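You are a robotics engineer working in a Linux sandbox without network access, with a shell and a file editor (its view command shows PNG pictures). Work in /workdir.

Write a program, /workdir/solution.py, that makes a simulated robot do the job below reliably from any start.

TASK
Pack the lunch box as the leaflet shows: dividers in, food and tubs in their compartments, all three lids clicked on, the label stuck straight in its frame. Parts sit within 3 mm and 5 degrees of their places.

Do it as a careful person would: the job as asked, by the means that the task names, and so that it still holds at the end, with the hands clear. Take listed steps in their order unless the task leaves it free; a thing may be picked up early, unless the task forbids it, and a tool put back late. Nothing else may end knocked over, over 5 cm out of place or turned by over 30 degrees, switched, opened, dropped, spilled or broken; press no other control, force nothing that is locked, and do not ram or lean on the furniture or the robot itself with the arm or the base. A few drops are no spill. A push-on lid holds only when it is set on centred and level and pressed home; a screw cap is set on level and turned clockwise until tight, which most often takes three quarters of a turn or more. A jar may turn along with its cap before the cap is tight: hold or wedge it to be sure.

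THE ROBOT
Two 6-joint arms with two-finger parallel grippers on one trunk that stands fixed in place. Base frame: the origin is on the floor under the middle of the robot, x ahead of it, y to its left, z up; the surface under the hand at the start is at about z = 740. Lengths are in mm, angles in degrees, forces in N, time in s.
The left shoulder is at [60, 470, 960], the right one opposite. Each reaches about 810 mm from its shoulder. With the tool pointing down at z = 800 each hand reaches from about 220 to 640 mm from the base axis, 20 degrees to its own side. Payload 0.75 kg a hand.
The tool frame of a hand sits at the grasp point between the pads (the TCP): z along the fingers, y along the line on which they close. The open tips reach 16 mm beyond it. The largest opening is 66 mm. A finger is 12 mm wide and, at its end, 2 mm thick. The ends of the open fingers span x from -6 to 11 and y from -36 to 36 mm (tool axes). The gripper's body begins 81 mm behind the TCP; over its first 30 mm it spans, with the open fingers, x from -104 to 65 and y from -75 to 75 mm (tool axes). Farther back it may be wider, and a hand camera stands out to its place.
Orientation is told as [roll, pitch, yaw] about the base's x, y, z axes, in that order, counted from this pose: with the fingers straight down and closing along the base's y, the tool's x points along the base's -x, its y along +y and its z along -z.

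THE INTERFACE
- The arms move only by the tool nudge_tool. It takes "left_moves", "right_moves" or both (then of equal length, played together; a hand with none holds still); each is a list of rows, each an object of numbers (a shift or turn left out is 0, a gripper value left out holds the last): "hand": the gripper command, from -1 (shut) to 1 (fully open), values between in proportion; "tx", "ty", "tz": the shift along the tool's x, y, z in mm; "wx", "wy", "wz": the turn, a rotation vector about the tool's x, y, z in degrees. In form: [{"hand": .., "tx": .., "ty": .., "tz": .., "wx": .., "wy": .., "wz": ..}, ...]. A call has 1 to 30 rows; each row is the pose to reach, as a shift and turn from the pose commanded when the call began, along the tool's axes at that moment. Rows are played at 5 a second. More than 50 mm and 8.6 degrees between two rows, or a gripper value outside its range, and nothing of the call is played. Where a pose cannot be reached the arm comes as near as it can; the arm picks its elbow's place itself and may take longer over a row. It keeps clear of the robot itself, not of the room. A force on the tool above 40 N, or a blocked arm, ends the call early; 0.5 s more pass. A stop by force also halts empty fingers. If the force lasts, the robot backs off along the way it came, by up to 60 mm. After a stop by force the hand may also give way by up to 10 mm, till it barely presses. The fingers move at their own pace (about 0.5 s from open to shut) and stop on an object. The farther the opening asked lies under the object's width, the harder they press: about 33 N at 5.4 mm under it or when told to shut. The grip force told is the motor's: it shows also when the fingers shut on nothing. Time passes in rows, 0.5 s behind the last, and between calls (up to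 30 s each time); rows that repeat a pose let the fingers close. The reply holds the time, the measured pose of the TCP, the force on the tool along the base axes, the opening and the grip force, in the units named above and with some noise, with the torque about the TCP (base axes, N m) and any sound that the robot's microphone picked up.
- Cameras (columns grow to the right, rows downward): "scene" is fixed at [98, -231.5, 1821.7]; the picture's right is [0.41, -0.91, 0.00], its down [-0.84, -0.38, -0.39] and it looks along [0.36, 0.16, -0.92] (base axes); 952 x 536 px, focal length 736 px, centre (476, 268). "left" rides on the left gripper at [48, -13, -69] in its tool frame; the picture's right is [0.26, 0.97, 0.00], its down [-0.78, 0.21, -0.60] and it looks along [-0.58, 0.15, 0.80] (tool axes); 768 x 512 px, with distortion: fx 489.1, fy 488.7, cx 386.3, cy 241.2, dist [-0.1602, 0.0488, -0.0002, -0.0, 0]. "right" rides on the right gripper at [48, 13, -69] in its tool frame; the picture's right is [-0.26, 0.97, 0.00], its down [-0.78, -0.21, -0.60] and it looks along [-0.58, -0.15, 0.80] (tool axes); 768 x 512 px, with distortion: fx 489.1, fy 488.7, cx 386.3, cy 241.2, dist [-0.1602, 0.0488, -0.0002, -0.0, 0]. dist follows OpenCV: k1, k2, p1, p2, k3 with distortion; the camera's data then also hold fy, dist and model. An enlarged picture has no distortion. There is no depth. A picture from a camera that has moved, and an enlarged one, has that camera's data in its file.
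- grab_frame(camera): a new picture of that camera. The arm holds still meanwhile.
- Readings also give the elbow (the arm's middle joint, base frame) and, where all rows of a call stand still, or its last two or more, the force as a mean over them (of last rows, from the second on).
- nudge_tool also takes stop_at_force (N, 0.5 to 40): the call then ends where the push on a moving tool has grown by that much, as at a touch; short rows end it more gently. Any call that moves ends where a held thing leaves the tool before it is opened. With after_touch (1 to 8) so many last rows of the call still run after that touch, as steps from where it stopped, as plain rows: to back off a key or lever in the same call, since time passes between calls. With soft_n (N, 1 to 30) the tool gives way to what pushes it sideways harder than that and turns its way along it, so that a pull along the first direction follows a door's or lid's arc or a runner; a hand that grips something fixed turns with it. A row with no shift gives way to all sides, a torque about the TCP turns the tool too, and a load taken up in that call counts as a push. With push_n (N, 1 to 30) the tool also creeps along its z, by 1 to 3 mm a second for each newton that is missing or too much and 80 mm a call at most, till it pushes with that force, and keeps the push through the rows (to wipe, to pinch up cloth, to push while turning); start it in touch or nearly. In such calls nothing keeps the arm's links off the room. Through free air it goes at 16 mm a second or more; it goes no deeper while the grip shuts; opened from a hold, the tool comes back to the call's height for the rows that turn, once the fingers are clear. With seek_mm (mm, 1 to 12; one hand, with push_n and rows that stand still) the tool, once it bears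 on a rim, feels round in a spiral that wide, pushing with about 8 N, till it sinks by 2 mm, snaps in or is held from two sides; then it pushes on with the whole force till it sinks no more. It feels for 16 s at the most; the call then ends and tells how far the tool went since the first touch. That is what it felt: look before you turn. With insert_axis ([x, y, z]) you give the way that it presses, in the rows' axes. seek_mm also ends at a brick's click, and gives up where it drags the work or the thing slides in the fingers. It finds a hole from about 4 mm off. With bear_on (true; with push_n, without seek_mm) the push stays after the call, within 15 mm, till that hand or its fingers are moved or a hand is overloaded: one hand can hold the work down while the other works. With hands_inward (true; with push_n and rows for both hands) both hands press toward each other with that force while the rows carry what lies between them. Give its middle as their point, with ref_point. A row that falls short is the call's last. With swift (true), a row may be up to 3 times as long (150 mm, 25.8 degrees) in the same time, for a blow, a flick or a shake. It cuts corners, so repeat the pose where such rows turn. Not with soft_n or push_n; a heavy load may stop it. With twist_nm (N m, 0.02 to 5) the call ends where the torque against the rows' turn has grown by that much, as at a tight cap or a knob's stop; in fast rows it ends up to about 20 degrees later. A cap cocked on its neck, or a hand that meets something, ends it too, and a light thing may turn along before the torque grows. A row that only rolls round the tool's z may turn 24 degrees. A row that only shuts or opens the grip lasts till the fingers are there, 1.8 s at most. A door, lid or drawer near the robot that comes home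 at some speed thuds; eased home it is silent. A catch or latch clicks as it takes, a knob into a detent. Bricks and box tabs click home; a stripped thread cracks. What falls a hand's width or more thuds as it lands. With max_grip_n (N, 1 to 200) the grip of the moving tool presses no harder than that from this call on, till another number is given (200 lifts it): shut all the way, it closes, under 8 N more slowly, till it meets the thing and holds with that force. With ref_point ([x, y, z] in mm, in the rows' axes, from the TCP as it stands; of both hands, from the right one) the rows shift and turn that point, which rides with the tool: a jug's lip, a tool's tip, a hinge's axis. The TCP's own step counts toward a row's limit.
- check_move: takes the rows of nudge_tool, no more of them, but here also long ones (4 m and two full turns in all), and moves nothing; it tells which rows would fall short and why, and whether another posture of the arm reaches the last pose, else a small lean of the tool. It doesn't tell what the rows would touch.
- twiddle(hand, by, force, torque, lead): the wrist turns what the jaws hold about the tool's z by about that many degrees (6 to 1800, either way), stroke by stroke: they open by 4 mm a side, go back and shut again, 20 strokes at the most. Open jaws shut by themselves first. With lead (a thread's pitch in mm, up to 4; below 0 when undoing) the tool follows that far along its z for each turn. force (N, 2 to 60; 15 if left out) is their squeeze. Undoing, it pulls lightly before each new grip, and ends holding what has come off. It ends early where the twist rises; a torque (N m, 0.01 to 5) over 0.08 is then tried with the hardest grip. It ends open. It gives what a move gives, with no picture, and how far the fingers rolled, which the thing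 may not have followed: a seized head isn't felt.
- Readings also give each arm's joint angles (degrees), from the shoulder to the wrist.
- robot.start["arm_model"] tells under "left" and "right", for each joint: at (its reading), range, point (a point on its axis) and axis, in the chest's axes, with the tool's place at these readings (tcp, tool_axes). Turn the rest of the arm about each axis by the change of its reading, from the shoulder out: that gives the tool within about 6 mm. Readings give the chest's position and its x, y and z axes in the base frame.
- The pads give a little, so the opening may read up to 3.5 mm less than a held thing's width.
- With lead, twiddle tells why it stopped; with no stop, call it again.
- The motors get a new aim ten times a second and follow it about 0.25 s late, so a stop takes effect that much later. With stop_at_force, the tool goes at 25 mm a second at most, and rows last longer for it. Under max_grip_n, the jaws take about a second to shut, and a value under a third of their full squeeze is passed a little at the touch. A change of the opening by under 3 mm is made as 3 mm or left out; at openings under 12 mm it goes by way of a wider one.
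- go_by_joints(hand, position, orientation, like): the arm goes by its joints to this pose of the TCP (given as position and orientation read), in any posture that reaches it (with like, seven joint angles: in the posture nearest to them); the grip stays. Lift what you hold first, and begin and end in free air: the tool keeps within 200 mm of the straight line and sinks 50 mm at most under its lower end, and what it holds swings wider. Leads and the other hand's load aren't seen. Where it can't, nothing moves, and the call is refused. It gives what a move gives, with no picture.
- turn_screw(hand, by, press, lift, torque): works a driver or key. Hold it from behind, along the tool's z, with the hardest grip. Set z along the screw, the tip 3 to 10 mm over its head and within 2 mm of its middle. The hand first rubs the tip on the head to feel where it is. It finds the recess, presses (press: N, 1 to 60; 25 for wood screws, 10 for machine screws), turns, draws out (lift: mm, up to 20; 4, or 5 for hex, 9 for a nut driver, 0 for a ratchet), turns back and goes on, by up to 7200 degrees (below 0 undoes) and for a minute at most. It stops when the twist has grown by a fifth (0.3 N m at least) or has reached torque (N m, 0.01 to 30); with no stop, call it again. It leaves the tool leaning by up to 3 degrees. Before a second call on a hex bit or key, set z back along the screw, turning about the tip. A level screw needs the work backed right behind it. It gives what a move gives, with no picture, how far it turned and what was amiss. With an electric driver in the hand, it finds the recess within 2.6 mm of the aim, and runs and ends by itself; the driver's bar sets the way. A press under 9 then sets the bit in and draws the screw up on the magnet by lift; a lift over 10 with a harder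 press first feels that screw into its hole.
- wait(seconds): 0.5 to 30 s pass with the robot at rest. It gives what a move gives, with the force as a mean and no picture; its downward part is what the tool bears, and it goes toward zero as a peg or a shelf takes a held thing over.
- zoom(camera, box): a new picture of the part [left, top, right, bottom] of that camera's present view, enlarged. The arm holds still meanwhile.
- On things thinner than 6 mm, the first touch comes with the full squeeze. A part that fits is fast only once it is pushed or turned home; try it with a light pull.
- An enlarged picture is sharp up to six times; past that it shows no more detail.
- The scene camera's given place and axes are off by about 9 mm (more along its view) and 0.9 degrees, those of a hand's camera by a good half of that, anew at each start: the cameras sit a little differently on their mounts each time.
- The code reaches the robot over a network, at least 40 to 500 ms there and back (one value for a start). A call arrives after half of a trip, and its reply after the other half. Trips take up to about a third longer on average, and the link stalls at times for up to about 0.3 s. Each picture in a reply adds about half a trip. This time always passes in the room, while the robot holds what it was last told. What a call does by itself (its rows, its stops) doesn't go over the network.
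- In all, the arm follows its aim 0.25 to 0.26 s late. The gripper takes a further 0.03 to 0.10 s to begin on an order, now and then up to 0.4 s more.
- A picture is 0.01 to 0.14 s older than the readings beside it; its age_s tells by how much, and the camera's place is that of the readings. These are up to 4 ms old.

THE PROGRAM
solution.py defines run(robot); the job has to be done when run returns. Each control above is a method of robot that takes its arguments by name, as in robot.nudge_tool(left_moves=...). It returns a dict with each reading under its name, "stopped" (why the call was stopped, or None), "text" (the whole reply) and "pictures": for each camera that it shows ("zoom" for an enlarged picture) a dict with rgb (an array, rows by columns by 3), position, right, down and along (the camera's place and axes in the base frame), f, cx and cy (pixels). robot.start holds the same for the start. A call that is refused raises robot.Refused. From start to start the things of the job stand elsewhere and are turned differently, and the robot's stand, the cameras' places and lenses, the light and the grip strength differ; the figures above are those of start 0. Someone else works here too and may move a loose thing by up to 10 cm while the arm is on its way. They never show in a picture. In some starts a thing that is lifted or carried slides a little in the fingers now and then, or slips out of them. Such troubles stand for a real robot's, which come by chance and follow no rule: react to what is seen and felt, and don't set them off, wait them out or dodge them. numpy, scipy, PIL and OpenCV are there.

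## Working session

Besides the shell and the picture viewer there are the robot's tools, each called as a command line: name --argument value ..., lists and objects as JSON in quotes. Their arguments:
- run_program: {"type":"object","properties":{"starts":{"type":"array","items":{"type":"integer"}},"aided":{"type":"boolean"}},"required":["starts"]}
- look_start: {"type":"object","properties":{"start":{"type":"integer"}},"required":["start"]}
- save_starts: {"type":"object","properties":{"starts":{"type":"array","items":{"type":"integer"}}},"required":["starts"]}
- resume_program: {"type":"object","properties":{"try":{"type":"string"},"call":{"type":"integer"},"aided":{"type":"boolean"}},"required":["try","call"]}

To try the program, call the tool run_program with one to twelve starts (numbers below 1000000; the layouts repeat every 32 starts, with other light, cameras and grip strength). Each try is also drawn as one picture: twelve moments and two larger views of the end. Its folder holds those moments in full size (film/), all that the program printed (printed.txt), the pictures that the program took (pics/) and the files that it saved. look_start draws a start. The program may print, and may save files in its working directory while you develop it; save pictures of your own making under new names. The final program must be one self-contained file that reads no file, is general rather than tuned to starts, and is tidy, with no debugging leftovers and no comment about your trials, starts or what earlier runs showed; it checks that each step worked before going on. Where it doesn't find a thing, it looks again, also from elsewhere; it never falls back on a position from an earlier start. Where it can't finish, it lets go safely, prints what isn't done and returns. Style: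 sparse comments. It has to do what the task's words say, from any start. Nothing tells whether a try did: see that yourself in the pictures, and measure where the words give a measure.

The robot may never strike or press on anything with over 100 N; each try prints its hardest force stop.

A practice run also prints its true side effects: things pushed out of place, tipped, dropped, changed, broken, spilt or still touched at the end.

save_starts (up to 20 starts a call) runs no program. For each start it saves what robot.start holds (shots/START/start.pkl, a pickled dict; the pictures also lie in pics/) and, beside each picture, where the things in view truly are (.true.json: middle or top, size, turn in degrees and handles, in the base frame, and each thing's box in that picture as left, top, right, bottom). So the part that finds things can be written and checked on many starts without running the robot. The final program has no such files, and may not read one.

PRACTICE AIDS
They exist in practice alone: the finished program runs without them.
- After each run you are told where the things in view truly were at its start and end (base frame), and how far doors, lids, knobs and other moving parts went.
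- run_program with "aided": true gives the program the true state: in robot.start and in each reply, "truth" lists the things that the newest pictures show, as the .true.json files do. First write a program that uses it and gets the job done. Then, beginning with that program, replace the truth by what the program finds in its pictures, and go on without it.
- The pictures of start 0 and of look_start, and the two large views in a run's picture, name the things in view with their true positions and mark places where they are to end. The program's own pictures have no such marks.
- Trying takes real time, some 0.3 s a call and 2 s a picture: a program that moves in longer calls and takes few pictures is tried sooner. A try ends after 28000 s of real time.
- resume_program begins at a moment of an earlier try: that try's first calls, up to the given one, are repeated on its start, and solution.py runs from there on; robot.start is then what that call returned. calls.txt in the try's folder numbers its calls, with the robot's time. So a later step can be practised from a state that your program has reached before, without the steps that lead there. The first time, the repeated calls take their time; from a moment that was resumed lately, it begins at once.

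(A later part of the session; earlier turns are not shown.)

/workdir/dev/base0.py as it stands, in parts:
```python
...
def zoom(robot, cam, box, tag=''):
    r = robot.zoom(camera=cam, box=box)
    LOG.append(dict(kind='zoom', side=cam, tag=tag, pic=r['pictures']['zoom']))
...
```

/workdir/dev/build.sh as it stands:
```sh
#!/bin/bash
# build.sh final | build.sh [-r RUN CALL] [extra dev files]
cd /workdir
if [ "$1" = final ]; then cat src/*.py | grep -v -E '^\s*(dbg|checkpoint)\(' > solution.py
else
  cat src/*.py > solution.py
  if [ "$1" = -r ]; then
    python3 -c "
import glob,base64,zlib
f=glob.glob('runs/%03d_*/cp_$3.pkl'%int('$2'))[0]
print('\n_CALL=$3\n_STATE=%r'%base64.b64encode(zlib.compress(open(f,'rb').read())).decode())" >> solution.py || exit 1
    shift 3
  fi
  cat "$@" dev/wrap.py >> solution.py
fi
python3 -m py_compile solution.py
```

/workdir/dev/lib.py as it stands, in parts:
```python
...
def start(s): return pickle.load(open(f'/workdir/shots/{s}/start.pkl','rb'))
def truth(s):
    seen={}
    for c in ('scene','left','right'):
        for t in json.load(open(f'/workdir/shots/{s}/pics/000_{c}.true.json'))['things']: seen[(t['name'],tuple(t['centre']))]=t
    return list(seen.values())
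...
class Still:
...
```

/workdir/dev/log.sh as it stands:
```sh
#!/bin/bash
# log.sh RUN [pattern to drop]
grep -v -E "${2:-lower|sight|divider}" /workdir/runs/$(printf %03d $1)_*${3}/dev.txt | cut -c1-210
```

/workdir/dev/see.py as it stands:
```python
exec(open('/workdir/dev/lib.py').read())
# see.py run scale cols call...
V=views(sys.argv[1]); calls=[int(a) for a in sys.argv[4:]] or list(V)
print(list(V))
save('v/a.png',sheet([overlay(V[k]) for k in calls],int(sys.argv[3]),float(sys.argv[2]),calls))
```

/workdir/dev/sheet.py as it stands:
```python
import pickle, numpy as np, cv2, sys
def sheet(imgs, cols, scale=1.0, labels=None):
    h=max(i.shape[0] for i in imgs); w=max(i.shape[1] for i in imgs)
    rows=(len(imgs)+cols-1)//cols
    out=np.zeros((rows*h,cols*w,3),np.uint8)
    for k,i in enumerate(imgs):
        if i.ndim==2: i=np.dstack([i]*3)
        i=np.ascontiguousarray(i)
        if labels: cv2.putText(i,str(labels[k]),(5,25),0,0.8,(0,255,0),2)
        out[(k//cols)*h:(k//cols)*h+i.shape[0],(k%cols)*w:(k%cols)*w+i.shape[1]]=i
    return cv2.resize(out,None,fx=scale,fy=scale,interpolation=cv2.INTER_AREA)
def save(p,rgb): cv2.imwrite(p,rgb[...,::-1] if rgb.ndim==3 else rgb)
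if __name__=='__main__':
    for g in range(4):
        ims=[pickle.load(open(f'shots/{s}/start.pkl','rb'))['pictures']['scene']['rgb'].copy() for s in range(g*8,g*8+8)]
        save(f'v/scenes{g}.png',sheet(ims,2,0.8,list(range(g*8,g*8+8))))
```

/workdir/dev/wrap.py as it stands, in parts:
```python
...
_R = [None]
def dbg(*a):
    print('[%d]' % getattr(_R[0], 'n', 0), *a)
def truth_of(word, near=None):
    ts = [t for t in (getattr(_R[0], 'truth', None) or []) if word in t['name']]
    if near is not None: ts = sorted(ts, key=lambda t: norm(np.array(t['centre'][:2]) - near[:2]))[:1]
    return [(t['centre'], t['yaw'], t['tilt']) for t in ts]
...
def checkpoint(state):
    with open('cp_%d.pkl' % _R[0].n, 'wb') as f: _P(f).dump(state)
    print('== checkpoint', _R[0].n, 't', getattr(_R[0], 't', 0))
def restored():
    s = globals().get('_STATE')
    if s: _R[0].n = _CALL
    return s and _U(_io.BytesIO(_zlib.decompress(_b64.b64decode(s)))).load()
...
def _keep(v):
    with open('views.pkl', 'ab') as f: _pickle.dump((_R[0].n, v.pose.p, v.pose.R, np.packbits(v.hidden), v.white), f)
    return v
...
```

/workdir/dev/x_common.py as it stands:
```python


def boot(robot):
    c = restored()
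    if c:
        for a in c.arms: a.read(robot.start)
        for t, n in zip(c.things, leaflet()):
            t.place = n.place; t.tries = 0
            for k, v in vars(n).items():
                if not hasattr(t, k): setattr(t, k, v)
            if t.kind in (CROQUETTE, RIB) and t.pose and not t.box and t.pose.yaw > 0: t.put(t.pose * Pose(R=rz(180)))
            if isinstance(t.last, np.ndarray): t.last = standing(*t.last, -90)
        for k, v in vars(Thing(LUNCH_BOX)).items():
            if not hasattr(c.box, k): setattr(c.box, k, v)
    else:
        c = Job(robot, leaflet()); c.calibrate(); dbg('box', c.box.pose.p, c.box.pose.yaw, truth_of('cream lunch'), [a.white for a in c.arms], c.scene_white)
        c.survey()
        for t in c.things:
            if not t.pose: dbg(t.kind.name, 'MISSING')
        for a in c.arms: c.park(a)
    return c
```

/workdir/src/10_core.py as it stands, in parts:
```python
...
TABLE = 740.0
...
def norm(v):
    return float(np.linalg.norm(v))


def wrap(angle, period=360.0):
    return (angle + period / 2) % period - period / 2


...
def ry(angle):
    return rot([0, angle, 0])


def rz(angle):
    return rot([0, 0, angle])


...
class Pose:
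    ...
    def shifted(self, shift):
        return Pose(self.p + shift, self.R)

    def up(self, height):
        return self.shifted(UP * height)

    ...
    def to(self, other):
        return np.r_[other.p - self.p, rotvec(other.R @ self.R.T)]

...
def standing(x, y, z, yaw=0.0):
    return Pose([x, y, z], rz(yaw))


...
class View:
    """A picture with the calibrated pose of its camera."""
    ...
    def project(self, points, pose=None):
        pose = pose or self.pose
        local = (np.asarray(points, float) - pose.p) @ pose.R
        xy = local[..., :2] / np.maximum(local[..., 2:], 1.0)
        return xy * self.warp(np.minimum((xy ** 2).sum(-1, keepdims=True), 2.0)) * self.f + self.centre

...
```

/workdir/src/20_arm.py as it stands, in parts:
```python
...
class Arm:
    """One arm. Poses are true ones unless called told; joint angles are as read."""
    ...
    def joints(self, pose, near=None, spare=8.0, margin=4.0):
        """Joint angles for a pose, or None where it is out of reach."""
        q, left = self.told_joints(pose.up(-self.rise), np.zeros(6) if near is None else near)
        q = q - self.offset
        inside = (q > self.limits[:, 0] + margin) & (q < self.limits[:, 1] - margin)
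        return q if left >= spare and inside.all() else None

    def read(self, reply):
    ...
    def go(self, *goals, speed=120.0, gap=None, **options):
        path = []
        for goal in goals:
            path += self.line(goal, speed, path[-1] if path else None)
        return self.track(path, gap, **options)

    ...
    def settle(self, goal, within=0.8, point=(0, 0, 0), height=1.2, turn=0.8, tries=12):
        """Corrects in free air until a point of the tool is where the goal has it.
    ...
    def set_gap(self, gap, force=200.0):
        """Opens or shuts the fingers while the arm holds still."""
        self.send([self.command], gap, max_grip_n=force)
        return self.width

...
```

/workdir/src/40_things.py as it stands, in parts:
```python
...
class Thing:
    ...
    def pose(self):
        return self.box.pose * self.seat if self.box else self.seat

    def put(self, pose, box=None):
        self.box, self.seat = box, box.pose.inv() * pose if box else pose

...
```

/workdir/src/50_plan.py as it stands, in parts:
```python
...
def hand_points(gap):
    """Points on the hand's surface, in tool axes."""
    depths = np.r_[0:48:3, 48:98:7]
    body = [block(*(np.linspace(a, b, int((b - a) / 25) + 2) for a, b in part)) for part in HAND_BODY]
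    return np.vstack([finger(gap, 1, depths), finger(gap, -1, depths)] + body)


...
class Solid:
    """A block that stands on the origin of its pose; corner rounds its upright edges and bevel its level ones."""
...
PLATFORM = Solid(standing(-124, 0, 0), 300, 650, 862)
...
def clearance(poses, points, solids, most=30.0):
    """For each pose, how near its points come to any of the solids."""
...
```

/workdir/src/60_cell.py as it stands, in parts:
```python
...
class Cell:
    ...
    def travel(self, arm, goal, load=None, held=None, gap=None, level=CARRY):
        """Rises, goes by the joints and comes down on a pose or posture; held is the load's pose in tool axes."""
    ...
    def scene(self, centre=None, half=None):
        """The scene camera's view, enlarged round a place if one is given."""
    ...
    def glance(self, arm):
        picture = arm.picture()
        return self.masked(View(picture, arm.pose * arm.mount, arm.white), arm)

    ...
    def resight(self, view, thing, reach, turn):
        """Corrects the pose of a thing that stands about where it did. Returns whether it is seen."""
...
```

View /workdir/v/a.png

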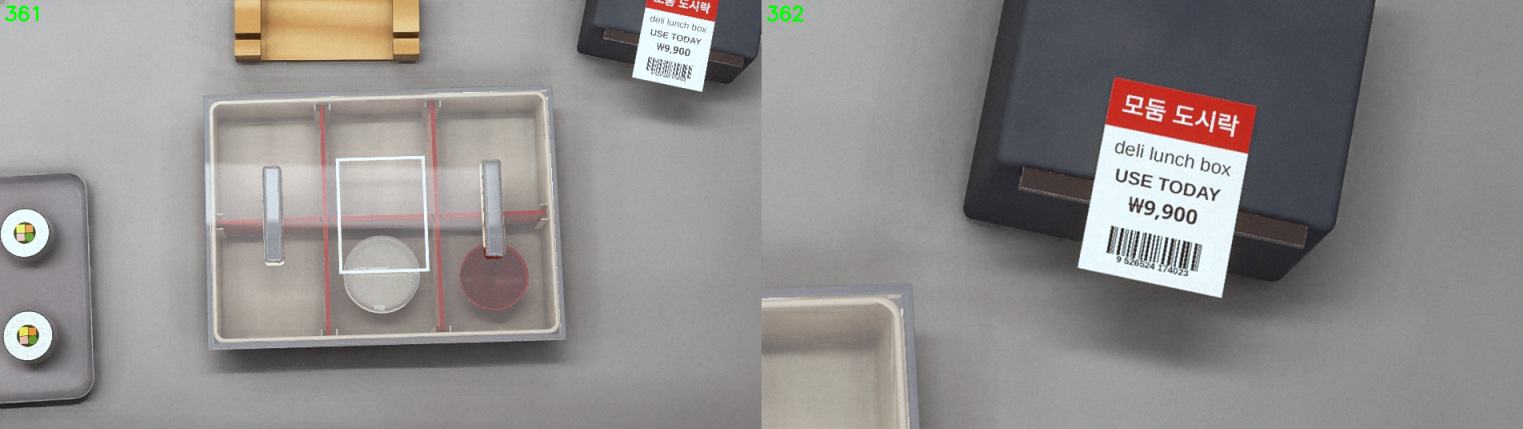

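```bash
cd /workdir; cat > dev/t_label.py <<'E'
exec(open('/workdir/dev/lib.py').read())
TIP=np.array([2.5,0,16.])
def pinch(psi,p,s,d=9,x=0):
    B=np.array([[0,s,0],[0,0,s],[1,0,0]],float).T
    return Pose([x,-35+d,0],rz(90+psi)@ry(p)@B)*Pose(-TIP)
for st in range(32):
    T=truth(st); arm=Arm(Still(start(st)),'right')
    b=[t for t in T if t['name'].endswith('lunch box')][0]; l=[t for t in T if 'label' in t['name']]
    yaw=b['yaw'] if abs(wrap(b['yaw']+90))<45 or abs(b['yaw'])<45 else wrap(b['yaw']+180)
    box=standing(*b['centre'][:2],TABLE,yaw)
    if not l: print(st,'no label'); continue
    L=standing(*l[0]['centre'][:2],815.5,l[0]['yaw'])
    solids=[PLATFORM,Solid(standing(0,0,0),2000,2000,TABLE),Solid(box,127,92.5,53.5),Solid(L*Pose([0,53,-75.5]),59,55,75)]+[Solid(box*Pose([s*80,0,53]),7,35,15) for s in(1,-1)]
    def ok(P,gap):
        q=arm.joints(P,None,4,4)
        if q is None: return '  x'
        if norm(P([0,0,-arm.hand])-arm.shoulder)<220: return '  n'
        pts=hand_points(gap); pts=pts[pts[:,2]<-10]
        return '%3d'%clearance([P],pts,solids)[0]
    G=box.up(53.5+3)
    print('%2d'%st,b['centre'][:2],'%4d'%yaw,l[0]['centre'][:2],'%4d'%l[0]['yaw'],'take',*[ok(L*pinch(0,p,1),20) for p in(5,15,25,35)],'| put',*[ok(G*pinch(0,p,1),6) for p in(28,35,45)],'| 30:',*[ok(G*pinch(30,p,1),6) for p in(28,35,45)],'| s-1',*[ok(G*pinch(0,p,-1),6) for p in(28,35,45)])
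    if st==2: print(arm.joints(L*pinch(0,15,1)),arm.joints(G*pinch(0,30,1)),arm.joints(G*pinch(0,30,-1)),arm.limits)
E
python3 dev/t_label.py
```

```text
 0 [429.0, -148.0]  -93 [577.0, -442.0]  -83 take   9  28  30  30 | put   1   5  10 | 30:   1   5  10 | s-1   1   5  10
 1 [331.0, -161.0] -104 [494.0, -418.0]  -94 take   9  28  30  30 | put -27 -20 -13 | 30: -27 -17 -10 | s-1 -27 -18 -10
 2 [348.0, -179.0]  -86 [482.0, -386.0] -101 take  -3  16  21  30 | put -22  -7   6 | 30:   n  -7  10 | s-1 -23  -7   5
[ 33.41  35.08 143.35  44.72 -73.88  88.85] [ 74.51  29.39 134.17  80.57 -55.85  71.19] [  74.84   29.69  133.17   81.36  -55.84 -109.66] [[-175.  175.]
 [-104.   70.]
 [   2.  178.]
 [-175.  175.]
 [-105.  126.]
 [-175.  175.]]
 3 [380.0, -140.0]  -99 [540.0, -425.0] -112 take   9  28  30  30 | put -13   4  10 | 30:  -8   4  10 | s-1 -11   4  10
 4 [316.0, -143.0]  -82 [455.0, -418.0]  -97 take   n   n   n   n | put -36 -30 -26 | 30: -27 -20 -10 | s-1 -38 -31 -27
 5 [299.0, -238.0]  -85 [508.0, -510.0]  -89 take   9  28  30  30 | put -46   n -32 | 30:   n   n   n | s-1 -47 -47 -32
 6 [335.0, -204.0]  -88 [467.0, -554.0]  -95 take   n   n   n   n | put -27 -11  -6 | 30:   n   n   n | s-1 -27 -11  -6
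 7 [362.0, -85.0] -103 [596.0, -443.0]  -76 take   9  28  30  30 | put -17  -6  10 | 30: -17  -4  10 | s-1 -17  -4  10
 8 [366.0, -174.0]   -8 [486.0, -459.0]  -79 take   9   n   n  30 | put   1   5  10 | 30:   1   5  10 | s-1   1   5  10
 9 [376.0, -109.0]  -98 [554.0, -478.0]  -62 take   9  28  30  30 | put -16   4  10 | 30: -12   4  10 | s-1 -15   4  10
10 [297.0, -54.0]  -83 [473.0, -381.0]  -68 take   9   n   n  30 | put -48 -48 -32 | 30: -38 -33 -30 | s-1 -49 -50 -32
11 [419.0, -227.0]  -76 [609.0, -417.0]  -89 take   9  27  30  30 | put   1   5  10 | 30:   1   5  10 | s-1   1   5  10
12 [342.0, -215.0]  -88 [450.0, -484.0] -121 take  -4  22  30  30 | put -27  -7   0 | 30:   n   n   n | s-1 -27  -7   0
13 [301.0, -120.0] -101 [529.0, -416.0] -112 take   9  28  30  30 | put -46 -46 -32 | 30: -43 -43 -32 | s-1 -44 -44 -32
14 [418.0, -158.0]   -4 [606.0, -472.0]  -56 take   9  28  30  30 | put   1   5  10 | 30:   1   5  10 | s-1   1   5  10
15 [357.0, -255.0]  -91 [531.0, -526.0]  -59 take   9  28  30  30 | put -17  -6  10 | 30:   n   n   n | s-1 -17  -6  10
16 [359.0, -168.0]   -5 [498.0, -438.0]  -95 take   9  28  30  30 | put   1   5  10 | 30:   1   5  10 | s-1   1   5  10
17 [382.0, -129.0]  -91 [506.0, -368.0] -100 take   9  28  30  30 | put  -7   4  10 | 30:  -7   5  10 | s-1  -7   4  10
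18 [456.0, -185.0]  -89 [601.0, -449.0]  -91 take   9  28  30  30 | put   1   5  10 | 30:   1   5  10 | s-1   1   5  10
19 [345.0, -5.0]  -90 [467.0, -235.0]  -75 take   9  28  30  30 | put -23  -7   4 | 30: -20  -7   9 | s-1 -23  -7   4
20 [344.0, -178.0] -100 [505.0, -399.0]  -82 take   9  28  30  30 | put -27  -7   0 | 30: -27  -7   3 | s-1 -27  -7   1
21 [371.0, -240.0]    6 [578.0, -523.0] -122 take   9  28  30  30 | put   1   5  10 | 30:   1   5  10 | s-1   1   5  10
22 [383.0, -81.0]  -92 [546.0, -396.0]  -77 take   9  28  30  30 | put  -7   4  10 | 30:  -7   5  10 | s-1  -7   4  10
23 [323.0, -86.0]  -79 [475.0, -410.0]  -94 take   9   n   n  30 | put -30 -22 -19 | 30: -27 -11   0 | s-1 -32 -24 -21
24 [364.0, -117.0]  -90 [547.0, -416.0] -118 take   9  28  30  30 | put -17   1  10 | 30: -17   3  10 | s-1 -17   1  10
25 [363.0, -167.0]  -86 [493.0, -463.0]  -56 take   9  28  30  30 | put -17  -2  10 | 30: -14   4  10 | s-1 -17  -2  10
26 [409.0, -237.0] -106 [647.0, -523.0] -106 take   9  28  30  30 | put  -2   5  10 | 30:   0   5  10 | s-1   0   5  10
27 [380.0, -212.0]  -90 [551.0, -437.0]  -86 take   9  28  30  30 | put  -8   4  10 | 30:   n   5  10 | s-1  -8   4  10
28 [445.0, -180.0]  -94 [592.0, -438.0] -124 take  -8  14  15  28 | put   1   5  10 | 30:   1   5  10 | s-1   1   5  10
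29 [358.0, -126.0]  -90 [561.0, -462.0]  -66 take   9  28  30  30 | put -17  -4  10 | 30: -17  -2  10 | s-1 -17  -4  10
30 [334.0, -187.0]  -81 [503.0, -381.0]  -85 take   9  28  30  30 | put -27 -14  -8 | 30:   n   n   6 | s-1 -27 -16  -9
31 [313.0, -39.0]  -91 [447.0, -345.0]  -73 take   x   n   n   n | put -37 -31 -28 | 30: -36 -25 -22 | s-1 -37 -31 -28
```

```bash
cd /workdir; cat > dev/x_lab_common.py <<'E'


TIP = np.array([2.5, 0, 16.])
def pinch(psi, p, s=1, d=9, x=0):
    B = np.array([[0, s, 0], [0, 0, s], [1, 0, 0]], float).T
    return Pose([x, -35 + d, 0], rz(90 + psi) @ ry(p) @ B) * Pose(-TIP)
def lab(): return [(t['centre'], t['size'], t['yaw'], t['tilt'], t['foot_top_z']) for t in _R[0].truth if 'label' in t['name']]
def shots(c, arm, note):
    tip = arm.pose(TIP)
    uv = c.wide.project(tip + arm.pose.R[:, 2] * 25, c.scene_pose)
    r = c.robot.zoom(camera='scene', box=[int(uv[0] - 60), int(uv[1] - 40), int(uv[0] + 60), int(uv[1] + 40)])
    _keep(View(r['pictures']['zoom'], c.scene_pose, c.scene_white)); a = lab()
    c.glance(arm); dbg(note, 'tip', tip, 'F', arm.force, 'w', arm.width, a or lab())
E
cat > dev/x_lab.py <<'E'


def run(robot):
    c = restored()
    for a in c.arms: a.read(robot.start)
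    arm = c.right; label = c.things[15]
    v = c.scene(label.pose.p, 90); dbg(c.resight(v, label, 10, 5), label.pose.p, label.pose.yaw, lab())
    tool = label.pose * pinch(0, 22)
    back = tool * Pose([0, 0, -25])
    c.travel(arm, back, gap=22, level=TABLE + 90)
    arm.settle(back, 1.5, TIP); shots(c, arm, 'before')
    arm.go(tool, speed=30); arm.settle(tool, 1.0, TIP, 1.0, 1.0); shots(c, arm, 'in')
    checkpoint((c, tool))
    arm.set_gap(0); shots(c, arm, 'shut')
    for z in (8, 20, 45):
        arm.go(tool.up(z), speed=20, free=False); shots(c, arm, z)
    checkpoint((c, tool))
E
dev/build.sh -r 28 362 dev/x_common.py dev/x_lab_common.py dev/x_lab.py && echo ok
```

```text
ok
```

resume_program --try "runs/028_start2" --call 362 --aided true

```text
start 2: the program ran to its end; ended at 762 s after 22 calls; force stops 1, the hardest at 42 N; side effects: lb label is still touched; picture: runs/029_start2/film.png
truly, at the start (base frame, mm): cream lunch box middle [348.0, -179.0, 765.0], turned -86.0 degrees; long divider middle [564.0, -134.0, 766.0], turned -89.0 degrees; short divider middle [494.0, -136.0, 766.0], turned -89.0 degrees; short divider middle [529.0, -135.0, 766.0], turned -89.0 degrees; small croquette middle [323.0, 278.0, 759.0], turned -85.0 degrees; glazed rib middle [332.0, 178.0, 758.0], turned -85.0 degrees; rice roll slice middle [340.0, 83.0, 755.0], turned -85.0 degrees; rice roll slice middle [264.0, 77.0, 755.0], turned -85.0 degrees; chicken bite middle [245.0, 276.0, 758.0], turned -85.0 degrees; chicken bite middle [251.0, 209.0, 758.0], turned -85.0 degrees; chicken bite middle [256.0, 142.0, 758.0], turned -85.0 degrees; radish tub middle [486.0, 236.0, 755.0], turned 91.0 degrees; sauce tub middle [589.0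, 236.0, 755.0], turned -17.0 degrees; lunch box label middle [482.0, -386.0, 815.0], turned -101.0 degrees; round tub lid middle [452.0, 28.0, 745.0], turned -165.0 degrees; round tub lid middle [547.0, 131.0, 745.0], turned 150.0 degrees
truly, at the end (base frame, mm): cream lunch box middle [354.0, -178.0, 765.0], turned -87.0 degrees; long divider middle [353.0, -178.0, 764.0], turned -87.0 degrees; short divider middle [355.0, -219.0, 764.0], turned -177.0 degrees; short divider middle [351.0, -138.0, 764.0], turned -177.0 degrees; small croquette middle [323.0, 278.0, 759.0], turned -85.0 degrees; glazed rib middle [332.0, 178.0, 758.0], turned -85.0 degrees; rice roll slice middle [340.0, 83.0, 755.0], turned -85.0 degrees; rice roll slice middle [264.0, 77.0, 755.0], turned -85.0 degrees; chicken bite middle [245.0, 276.0, 758.0], turned -85.0 degrees; chicken bite middle [251.0, 209.0, 758.0], turned -85.0 degrees; chicken bite middle [256.0, 142.0, 758.0], turned -85.0 degrees; radish tub middle [313.0, -179.0, 759.0], turned 52.0 degrees; sauce tub middle [314.0, -261.0, 759.0], turned -72.0 degrees; lunch box label middle [479.0, -386.0, 848.0], turned -102.0 degrees; round tub lid middle [313.0, -179.0, 773.0], turned -162.0 degrees; round tub lid middle [547.0, 131.0, 745.0], turned 150.0 degrees
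```

```bash
cd /workdir; dev/log.sh 29 "xxx"; python3 dev/see.py 29 0.45 4
```

```text
[363]       sight label [ 487.21 -383.61  815.5 ] -100.8 score 0.66 fit 1.00 vis 1.00 like 0.66 [([482.0, -386.0, 815.0], -101.0, 0)]
[363] True [ 487.21 -383.61  815.5 ] -100.76351195876208 [([482.0, -386.0, 815.0], [50.0, 70.0, 0.0], -101.0, 0, [815.0, 816.0])]
[367] before tip [ 439.98 -374.38  826.01] F [ 1.5 -0.8  3.2] w 22.1 [([482.0, -386.0, 815.0], [50.0, 70.0, 0.0], -101.0, 0, [815.0, 816.0])]
[372] in tip [ 462.68 -379.27  816.22] F [ 1.8  0.8 -0.6] w 22.1 [([482.0, -386.0, 815.0], [50.0, 70.0, 0.0], -101.0, 0, [815.0, 816.0])]
== checkpoint 372 t 745.6
[375] shut tip [ 463.38 -378.95  819.32] F [-2.2 -3.3  5.3] w 0.0 [([483.0, -386.0, 820.0], [50.0, 70.0, 0.0], -101.0, 0, [815.0, 824.0])]
[378] 8 tip [ 462.39 -379.54  821.1 ] F [ 2.1  0.7 -5.6] w 0.0 [([482.0, -387.0, 820.0], [50.0, 70.0, 0.0], -102.0, 4, [815.0, 826.0])]
[381] 20 tip [ 462.32 -378.17  834.53] F [ 2.6 -0.4 -6.5] w 0.0 [([481.0, -385.0, 827.0], [50.0, 70.0, 0.0], -102.0, 20, [815.0, 839.0])]
[384] 45 tip [ 462.21 -379.02  858.44] F [ 1.6  1.9 -5.3] w 0.0 [([479.0, -386.0, 848.0], [50.0, 70.0, 0.0], -102.0, 26, [834.0, 863.0])]
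== checkpoint 384 t 760.1
real 37 s, cpu 1 s, sim 760.1
[363, 366, 367, 371, 372, 374, 375, 377, 378, 380, 381, 383, 384]
```

View /workdir/v/a.png

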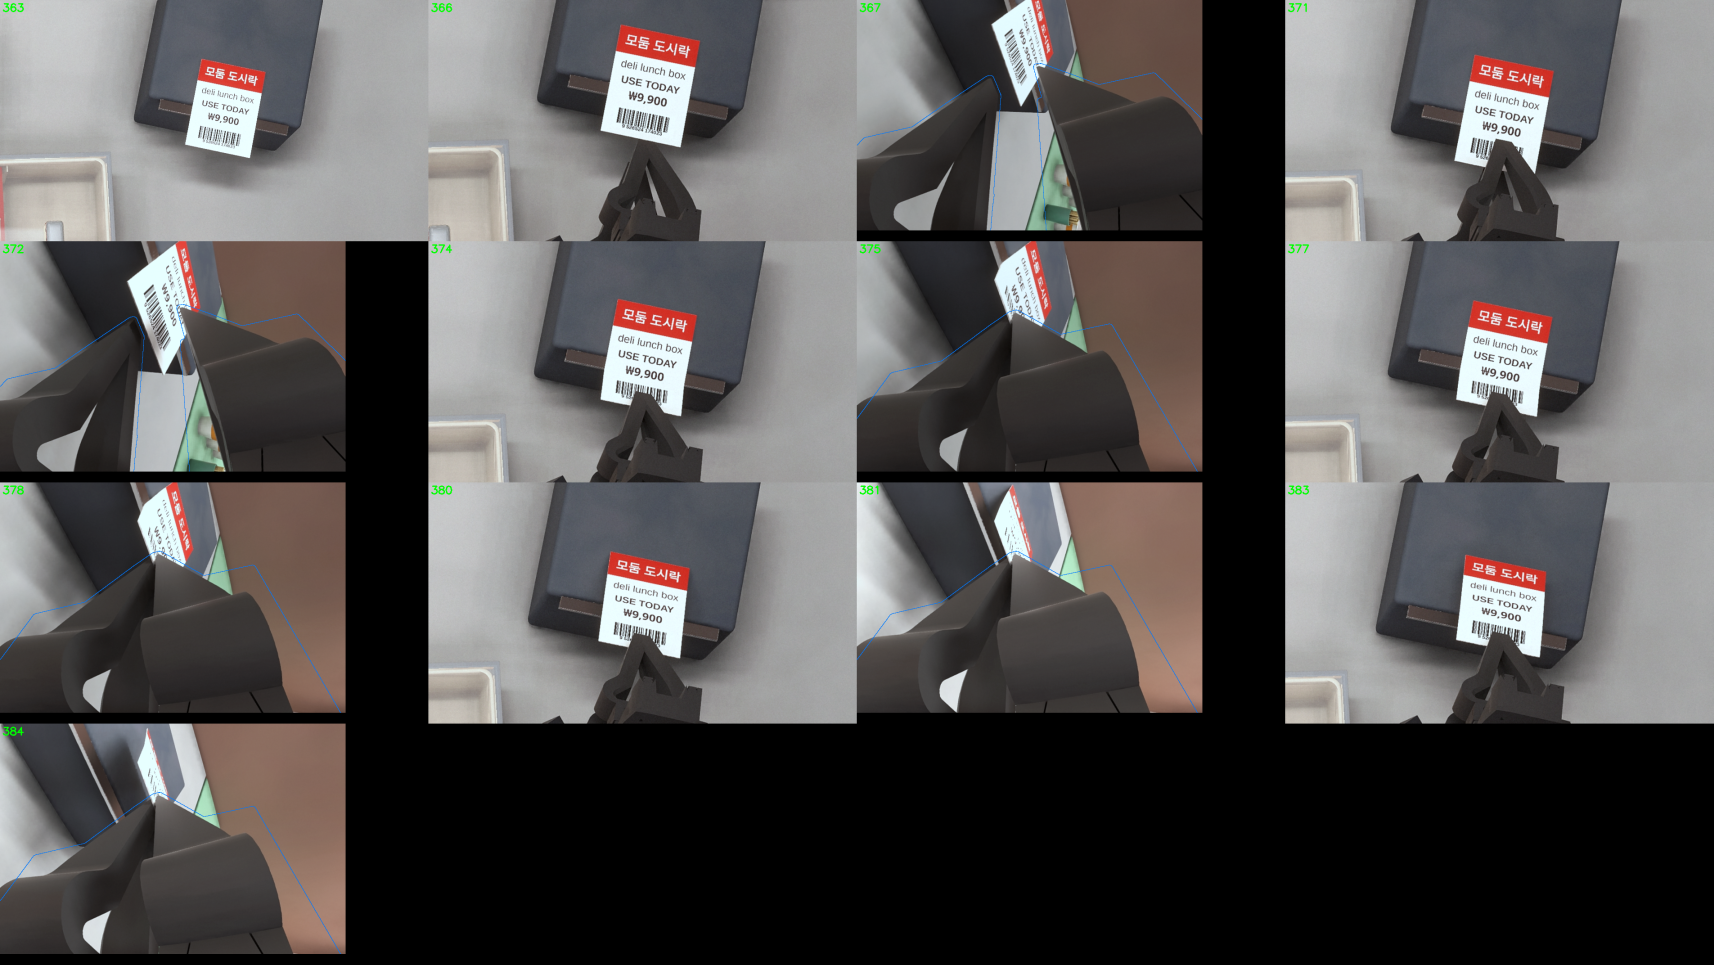

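```bash
cd /workdir; cat > dev/x_lab2.py <<'E'


def run(robot):
    c, tool = restored()
    for a in c.arms: a.read(robot.start)
    arm = c.right; label = c.things[15]; lid = c.things[14]
    G = Pose(lid.pose((0, 0, 12)), lid.pose.R @ rz(180)); dbg(G.p, G.yaw)
    label.put(None)
    P = 50
    def at(theta, lift=0, h=8):
        T = G * pinch(0, P)
        hinge = G((0, 35 - (61 - h) * np.cos(np.radians(theta)), (61 - h) * np.sin(np.radians(theta)) + lift))
        return T.shifted(hinge - T(TIP + [0, 0, h]))
    c.travel(arm, at(54, 12), level=TABLE + 140)
    arm.settle(at(54, 12), 1.0, TIP); shots(c, arm, 'hover')
    checkpoint((c, G))
    for theta in (54, 45, 35, 22, 10, 1):
        arm.go(at(theta), speed=20, free=False); shots(c, arm, theta); dbg(at(theta).to(arm.pose))
    checkpoint((c, G))
    arm.set_gap(8); shots(c, arm, 'open')
    arm.go(arm.pose.shifted(G.R @ [0, -20, 3]), speed=15); shots(c, arm, 'back')
    arm.go(arm.pose.up(30), speed=30); shots(c, arm, 'up')
    checkpoint((c, G))
E
dev/build.sh -r 29 384 dev/x_common.py dev/x_lab_common.py dev/x_lab2.py && echo ok
```

```text
ok
```

resume_program --try "runs/029_start2" --call 384 --aided true

```text
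start 2: the program ran to its end; ended at 772 s after 2 calls; force stops 0; side effects: lb label is still touched; picture: runs/030_start2/film.png
truly, at the start (base frame, mm): cream lunch box middle [348.0, -179.0, 765.0], turned -86.0 degrees; long divider middle [564.0, -134.0, 766.0], turned -89.0 degrees; short divider middle [494.0, -136.0, 766.0], turned -89.0 degrees; short divider middle [529.0, -135.0, 766.0], turned -89.0 degrees; small croquette middle [323.0, 278.0, 759.0], turned -85.0 degrees; glazed rib middle [332.0, 178.0, 758.0], turned -85.0 degrees; rice roll slice middle [340.0, 83.0, 755.0], turned -85.0 degrees; rice roll slice middle [264.0, 77.0, 755.0], turned -85.0 degrees; chicken bite middle [245.0, 276.0, 758.0], turned -85.0 degrees; chicken bite middle [251.0, 209.0, 758.0], turned -85.0 degrees; chicken bite middle [256.0, 142.0, 758.0], turned -85.0 degrees; radish tub middle [486.0, 236.0, 755.0], turned 91.0 degrees; sauce tub middle [589.0, 236.0, 755.0], turned -17.0 degrees; lunch box label middle [482.0, -386.0, 815.0], turned -101.0 degrees; round tub lid middle [452.0, 28.0, 745.0], turned -165.0 degrees; round tub lid middle [547.0, 131.0, 745.0], turned 150.0 degrees
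truly, at the end (base frame, mm): cream lunch box middle [354.0, -178.0, 765.0], turned -87.0 degrees; long divider middle [353.0, -178.0, 764.0], turned -87.0 degrees; short divider middle [351.0, -138.0, 764.0], turned -177.0 degrees; small croquette middle [323.0, 278.0, 759.0], turned -85.0 degrees; glazed rib middle [332.0, 178.0, 758.0], turned -85.0 degrees; rice roll slice middle [340.0, 83.0, 755.0], turned -85.0 degrees; rice roll slice middle [264.0, 77.0, 755.0], turned -85.0 degrees; chicken bite middle [245.0, 276.0, 758.0], turned -85.0 degrees; chicken bite middle [251.0, 209.0, 758.0], turned -85.0 degrees; chicken bite middle [256.0, 142.0, 758.0], turned -85.0 degrees; radish tub middle [313.0, -179.0, 759.0], turned 52.0 degrees; lunch box label middle [365.0, -156.0, 831.0], turned 116.0 degrees; round tub lid middle [313.0, -179.0, 773.0], turned -162.0 degrees; round tub lid middle [547.0, 131.0, 745.0], turned 150.0 degrees; lunch box lid middle [354.0, -178.0, 796.0], turned 93.0 degrees; divider rest middle [531.0, -135.0, 750.0], turned -89.0 degrees
le "solution.py", line 1699, in run
    c.travel(arm, at(54, 12), level=TABLE + 140)
    ~~~~~~~~^^^^^^^^^^^^^^^^^^^^^^^^^^^^^^^^^^^^
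  File "solution.py", line 1186, in travel
    raise Mishap("the %s hand was stopped on its way" % arm.side)
<run_path>.Mishap: the right hand was stopped on its way
```

```bash
cd /workdir; dev/log.sh 30 "xxx"; python3 dev/see.py 30 0.4 4
```

```text
[384] [ 356.7  -176.99  793.5 ] -86.68225372149475
   <call 386 t=771.6> None ["right hand out of reach, approached as far as the arm can: row 8 (row 8: the arm can't take that pose from this posture; short by 3.0 mm and 5.0 degrees)"]
Traceback (most recent call last):
  File "solution.py", line 1763, in run
    _R[0] = _Log(robot); _run(_R[0])
                         ~~~~^^^^^^^
  File "solution.py", line 1699, in run
    c.travel(arm, at(54, 12), level=TABLE + 140)
    ~~~~~~~~^^^^^^^^^^^^^^^^^^^^^^^^^^^^^^^^^^^^
  File "solution.py", line 1186, in travel
    raise Mishap("the %s hand was stopped on its way" % arm.side)
<run_path>.Mishap: the right hand was stopped on its way
real 12 s, cpu 0 s, sim 771.6Traceback (most recent call last):
  File "/workdir/dev/see.py", line 3, in <module>
    V=views(sys.argv[1]); calls=[int(a) for a in sys.argv[4:]] or list(V)
  File "<string>", line 61, in views
FileNotFoundError: [Errno 2] No such file or directory: '/workdir/runs/030_start2/views.pkl'
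```

```bash
cd /workdir; sed -i 's/c.travel(arm, at(54, 12), level=TABLE + 140)/dbg(arm.q, arm.joints(at(54, 12), arm.q)); c.travel(arm, arm.joints(at(54, 12), arm.q), level=TABLE + 120)/' dev/x_lab2.py; dev/build.sh -r 29 384 dev/x_common.py dev/x_lab_common.py dev/x_lab2.py && echo ok
```

```text
ok
```

resume_program --try "runs/029_start2" --call 384 --aided true

```text
start 2: the program ran to its end; ended at 803 s after 33 calls; force stops 0; side effects: none; picture: runs/031_start2/film.png
truly, at the start (base frame, mm): cream lunch box middle [348.0, -179.0, 765.0], turned -86.0 degrees; long divider middle [564.0, -134.0, 766.0], turned -89.0 degrees; short divider middle [494.0, -136.0, 766.0], turned -89.0 degrees; short divider middle [529.0, -135.0, 766.0], turned -89.0 degrees; small croquette middle [323.0, 278.0, 759.0], turned -85.0 degrees; glazed rib middle [332.0, 178.0, 758.0], turned -85.0 degrees; rice roll slice middle [340.0, 83.0, 755.0], turned -85.0 degrees; rice roll slice middle [264.0, 77.0, 755.0], turned -85.0 degrees; chicken bite middle [245.0, 276.0, 758.0], turned -85.0 degrees; chicken bite middle [251.0, 209.0, 758.0], turned -85.0 degrees; chicken bite middle [256.0, 142.0, 758.0], turned -85.0 degrees; radish tub middle [486.0, 236.0, 755.0], turned 91.0 degrees; sauce tub middle [589.0, 236.0, 755.0], turned -17.0 degrees; lunch box label middle [482.0, -386.0, 815.0], turned -101.0 degrees; round tub lid middle [452.0, 28.0, 745.0], turned -165.0 degrees; round tub lid middle [547.0, 131.0, 745.0], turned 150.0 degrees
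truly, at the end (base frame, mm): cream lunch box middle [354.0, -177.0, 765.0], turned -87.0 degrees; long divider middle [354.0, -177.0, 764.0], turned -87.0 degrees; short divider middle [355.0, -217.0, 764.0], turned -177.0 degrees; short divider middle [351.0, -136.0, 764.0], turned -177.0 degrees; small croquette middle [323.0, 278.0, 759.0], turned -85.0 degrees; glazed rib middle [332.0, 178.0, 758.0], turned -85.0 degrees; rice roll slice middle [340.0, 83.0, 755.0], turned -85.0 degrees; rice roll slice middle [264.0, 77.0, 755.0], turned -85.0 degrees; chicken bite middle [245.0, 276.0, 758.0], turned -85.0 degrees; chicken bite middle [251.0, 209.0, 758.0], turned -85.0 degrees; chicken bite middle [256.0, 142.0, 758.0], turned -85.0 degrees; radish tub middle [313.0, -178.0, 759.0], turned 52.0 degrees; sauce tub middle [313.0, -260.0, 759.0], turned -72.0 degrees; lunch box label middle [356.0, -179.0, 793.0], turned -87.0 degrees; round tub lid middle [313.0, -178.0, 773.0], turned -162.0 degrees; round tub lid middle [547.0, 131.0, 745.0], turned 150.0 degrees
```

```bash
cd /workdir; dev/log.sh 31 "xxx"; python3 dev/see.py 31 0.4 4
```

```text
[384] [ 356.7  -176.99  793.5 ] -86.68225372149475
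[384] [ 30.83  18.74 143.65  51.19 -53.83  77.55] [ 60.    12.25 125.2  117.1  -35.04  21.42]
[390] hover tip [ 356.33 -176.69  855.14] F [ 1.2  4.7 -2.3] w 0.0 [([369.0, -177.0, 836.0], [50.0, 70.0, 0.0], -87.0, 52, [808.0, 863.0])]
== checkpoint 390 t 769.7
[393] 54 tip [ 355.64 -178.37  841.4 ] F [0.7 0.5 1.6] w 0.0 [([368.0, -179.0, 821.0], [50.0, 70.0, 0.0], -87.0, 52, [793.0, 849.0])]
[393] [ 0.27 -1.06 -1.51 -0.3  -0.25 -0.07]
[396] 45 tip [ 349.71 -178.4   834.87] F [ 0.5 -0.3  2.2] w 0.0 [([365.0, -179.0, 818.0], [50.0, 70.0, 0.0], -87.0, 44, [793.0, 843.0])]
[396] [ 0.39 -0.91 -2.7  -0.34 -0.24  0.21]
[399] 35 tip [ 344.25 -178.03  828.52] F [1.1 1.1 2.5] w 0.0 [([363.0, -178.0, 815.0], [50.0, 70.0, 0.0], -87.0, 36, [793.0, 836.0])]
[399] [ 1.17 -0.   -1.94 -0.21 -0.36  0.28]
[402] 22 tip [ 339.73 -179.08  818.43] F [0.  0.8 3. ] w 0.0 [([360.0, -179.0, 809.0], [50.0, 70.0, 0.0], -87.0, 25, [793.0, 826.0])]
[402] [ 1.18 -1.17 -2.15 -0.1  -0.27  0.02]
[405] 10 tip [ 336.75 -179.98  808.06] F [ 2.5 -0.6  2.7] w 0.0 [([359.0, -180.0, 804.0], [50.0, 70.0, 0.0], -87.0, 6, [793.0, 816.0])]
[405] [ 2.24 -1.56 -1.06 -0.23 -0.3   0.19]
[408] 1 tip [ 336.77 -179.57  803.34] F [-3.4 -6.1 11.3] w 0.0 [([359.0, -180.0, 802.0], [50.0, 70.0, 0.0], -87.0, 0, [793.0, 811.0])]
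[408] [ 3.03 -0.72  2.9  -0.14 -0.63  0.11]
== checkpoint 408 t 790.1
[411] open tip [ 335.53 -178.68  799.49] F [0.4 0.1 2.5] w 8.1 [([356.0, -179.0, 799.0], [50.0, 70.0, 0.0], -87.0, 11, [793.0, 805.0])]
[414] back tip [ 317.68 -180.59  800.97] F [ 2.3  3.4 -3.4] w 8.1 [([356.0, -179.0, 793.0], [50.0, 70.0, 0.0], -87.0, 0, [793.0, 794.0])]
[417] up tip [ 317.41 -180.17  829.16] F [ 1.1 -0.1 -5.1] w 8.1 [([356.0, -179.0, 793.0], [50.0, 70.0, 0.0], -87.0, 0, [793.0, 794.0])]
== checkpoint 417 t 801.9
real 78 s, cpu 1 s, sim 801.9
[389, 390, 392, 393, 395, 396, 398, 399, 401, 402, 404, 405, 407, 408, 410, 411, 413, 414, 416, 417]
```

View /workdir/v/a.png

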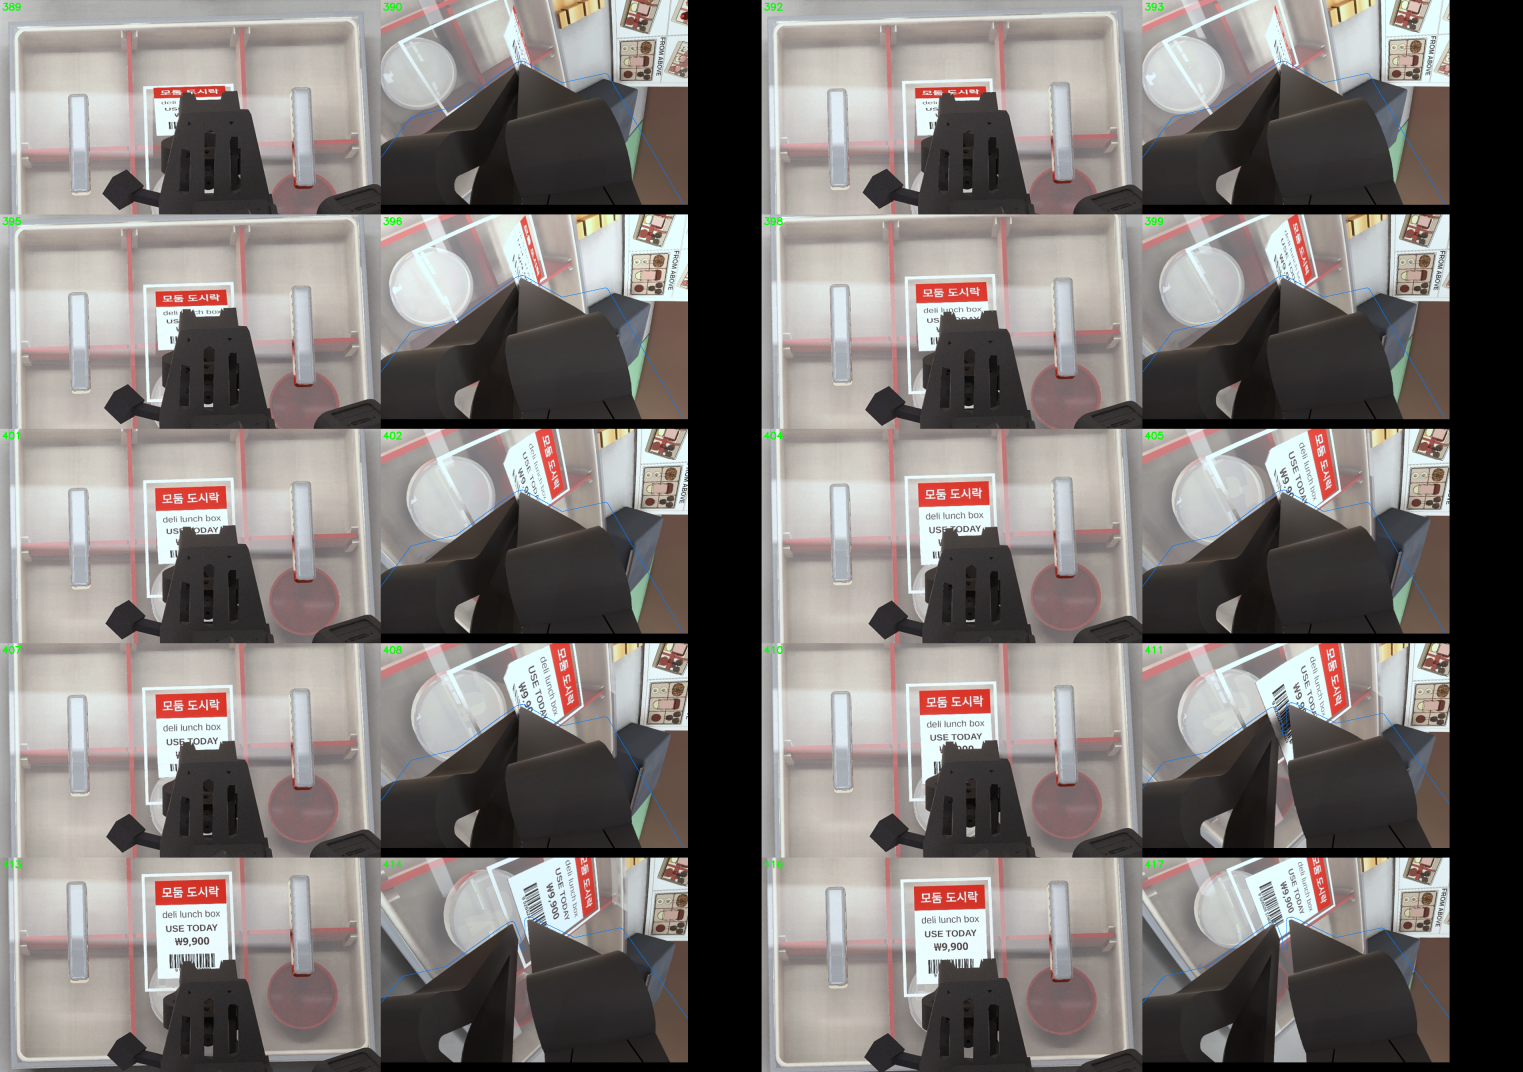

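```bash
cd /workdir; cat > dev/x_lab3.py <<'E'


def run(robot):
    c, G = restored()
    for a in c.arms: a.read(robot.start)
    arm = c.right
    P = 50
    def at(theta, lift=0, x=0, y=0, h=12.8):
        T = G * pinch(0, P)
        hinge = G((x, y + 35 - 46.7 * np.cos(np.radians(theta)), 46.7 * np.sin(np.radians(theta)) + lift))
        return T.shifted(hinge - T(TIP + [0, 0, h]))
    def step(*a, **k):
        arm.go(at(*a, **k), speed=20, free=False); shots(c, arm, (a, k)); dbg(truth_of('cream'))
    step(52); step(30); step(30, x=6); step(30, x=6, y=-6); step(30)
    step(15); step(6); step(6, x=6); step(6, x=6, y=-6); step(6); step(0, -3); step(6); step(6, x=6); step(6, 15)
E
dev/build.sh -r 31 390 dev/x_common.py dev/x_lab_common.py dev/x_lab3.py && echo ok
```

```text
ok
```

resume_program --try "runs/031_start2" --call 390 --aided true

```text
start 2: the program ran to its end; ended at 819 s after 42 calls; force stops 0; side effects: lb label is still touched; picture: runs/032_start2/film.png
truly, at the start (base frame, mm): cream lunch box middle [348.0, -179.0, 765.0], turned -86.0 degrees; long divider middle [564.0, -134.0, 766.0], turned -89.0 degrees; short divider middle [494.0, -136.0, 766.0], turned -89.0 degrees; short divider middle [529.0, -135.0, 766.0], turned -89.0 degrees; small croquette middle [323.0, 278.0, 759.0], turned -85.0 degrees; glazed rib middle [332.0, 178.0, 758.0], turned -85.0 degrees; rice roll slice middle [340.0, 83.0, 755.0], turned -85.0 degrees; rice roll slice middle [264.0, 77.0, 755.0], turned -85.0 degrees; chicken bite middle [245.0, 276.0, 758.0], turned -85.0 degrees; chicken bite middle [251.0, 209.0, 758.0], turned -85.0 degrees; chicken bite middle [256.0, 142.0, 758.0], turned -85.0 degrees; radish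 tub middle [486.0, 236.0, 755.0], turned 91.0 degrees; sauce tub middle [589.0, 236.0, 755.0], turned -17.0 degrees; lunch box label middle [482.0, -386.0, 815.0], turned -101.0 degrees; round tub lid middle [452.0, 28.0, 745.0], turned -165.0 degrees; round tub lid middle [547.0, 131.0, 745.0], turned 150.0 degrees
truly, at the end (base frame, mm): cream lunch box middle [348.0, -184.0, 765.0], turned -87.0 degrees; long divider middle [348.0, -183.0, 764.0], turned -87.0 degrees; short divider middle [349.0, -224.0, 764.0], turned -177.0 degrees; short divider middle [346.0, -143.0, 764.0], turned -177.0 degrees; small croquette middle [323.0, 278.0, 759.0], turned -85.0 degrees; glazed rib middle [332.0, 178.0, 758.0], turned -85.0 degrees; rice roll slice middle [340.0, 83.0, 755.0], turned -85.0 degrees; rice roll slice middle [264.0, 77.0, 755.0], turned -85.0 degrees; chicken bite middle [245.0, 276.0, 758.0], turned -85.0 degrees; chicken bite middle [251.0, 209.0, 758.0], turned -85.0 degrees; chicken bite middle [256.0, 142.0, 758.0], turned -85.0 degrees; radish tub middle [307.0, -184.0, 759.0], turned 52.0 degrees; sauce tub middle [307.0, -266.0, 759.0], turned -72.0 degrees; lunch box label middle [358.0, -180.0, 811.0], turned -87.0 degrees; round tub lid middle [307.0, -184.0, 773.0], turned -162.0 degrees; round tub lid middle [547.0, 131.0, 745.0], turned 150.0 degrees
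```

```bash
cd /workdir; dev/log.sh 32 "xxx" | sed 's/\[50.0, 70.0, 0.0\], //'; python3 dev/see.py 32 0.3 7
```

```text
[393] ((52,), {}) tip [ 354.95 -178.35  838.82] F [ 0.6 -0.4  3.2] w 0.0 [([369.0, -179.0, 820.0], -87.0, 49, [793.0, 846.0])]
[393] [([354.0, -178.0, 765.0], -87.0, 0)]
[396] ((30,), {}) tip [ 343.76 -177.6   825.94] F [0.9 0.8 2.5] w 0.0 [([363.0, -178.0, 813.0], -87.0, 33, [793.0, 834.0])]
[396] [([354.0, -178.0, 765.0], -87.0, 0)]
[399] ((30,), {'x': 6}) tip [ 345.22 -184.02  824.62] F [ 1.7  4.7 -4. ] w 0.0 [([365.0, -185.0, 813.0], -87.0, 32, [793.0, 832.0])]
[399] [([354.0, -178.0, 765.0], -87.0, 0)]
[402] ((30,), {'x': 6, 'y': -6}) tip [ 340.01 -184.93  824.49] F [ 3.6  3.4 -3.1] w 0.0 [([359.0, -185.0, 813.0], -87.0, 31, [793.0, 832.0])]
[402] [([354.0, -178.0, 765.0], -87.0, 0)]
[405] ((30,), {}) tip [ 343.33 -178.83  824.4 ] F [-3.6 -4.1  1.1] w 0.0 [([363.0, -179.0, 813.0], -87.0, 32, [793.0, 832.0])]
[405] [([354.0, -178.0, 765.0], -87.0, 0)]
[408] ((15,), {}) tip [ 339.54 -178.09  814.24] F [1.6 0.6 2.3] w 0.0 [([361.0, -178.0, 807.0], -87.0, 21, [793.0, 822.0])]
[408] [([354.0, -178.0, 765.0], -87.0, 0)]
[411] ((6,), {}) tip [ 339.18 -178.66  807.11] F [1.6 0.6 2.7] w 0.0 [([361.0, -179.0, 804.0], -87.0, 8, [793.0, 815.0])]
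[411] [([354.0, -178.0, 765.0], -87.0, 0)]
[414] ((6,), {'x': 6}) tip [ 339.14 -184.06  805.54] F [-0.1  5.4 -3.3] w 0.0 [([361.0, -184.0, 803.0], -87.0, 5, [793.0, 813.0])]
[414] [([354.0, -179.0, 765.0], -87.0, 0)]
[417] ((6,), {'x': 6, 'y': -6}) tip [ 333.87 -186.42  806.99] F [ 3.3  4.  -5.8] w 0.0 [([356.0, -186.0, 804.0], -87.0, 9, [793.0, 815.0])]
[417] [([349.0, -181.0, 765.0], -87.0, 0)]
[420] ((6,), {}) tip [ 336.77 -178.83  806.68] F [-2.8 -4.4  1.2] w 0.0 [([359.0, -179.0, 804.0], -87.0, 7, [793.0, 814.0])]
[420] [([350.0, -179.0, 765.0], -87.0, 0)]
[423] ((0, -3), {}) tip [ 338.94 -177.76  803.55] F [-3.6 -1.4  8.2] w 0.0 [([361.0, -178.0, 802.0], -87.0, 0, [793.0, 811.0])]
[423] [([351.0, -178.0, 765.0], -87.0, 0)]
[426] ((6,), {}) tip [ 338.93 -178.24  807.48] F [ 1.8  3.7 -5.7] w 0.0 [([361.0, -178.0, 804.0], -87.0, 10, [793.0, 815.0])]
[426] [([351.0, -178.0, 765.0], -87.0, 0)]
[429] ((6,), {'x': 6}) tip [ 337.05 -182.88  805.92] F [-0.1  5.8 -3.5] w 0.0 [([359.0, -183.0, 803.0], -87.0, 6, [793.0, 814.0])]
[429] [([349.0, -183.0, 765.0], -87.0, 0)]
[432] ((6, 15), {}) tip [ 337.76 -180.16  821.39] F [ 0.5 -1.4 -3.5] w 0.0 [([358.0, -180.0, 811.0], -87.0, 28, [793.0, 829.0])]
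[432] [([348.0, -184.0, 765.0], -87.0, 0)]
real 119 s, cpu 1 s, sim 817.8
[392, 393, 395, 396, 398, 399, 401, 402, 404, 405, 407, 408, 410, 411, 413, 414, 416, 417, 419, 420, 422, 423, 425, 426, 428, 429, 431, 432]
```

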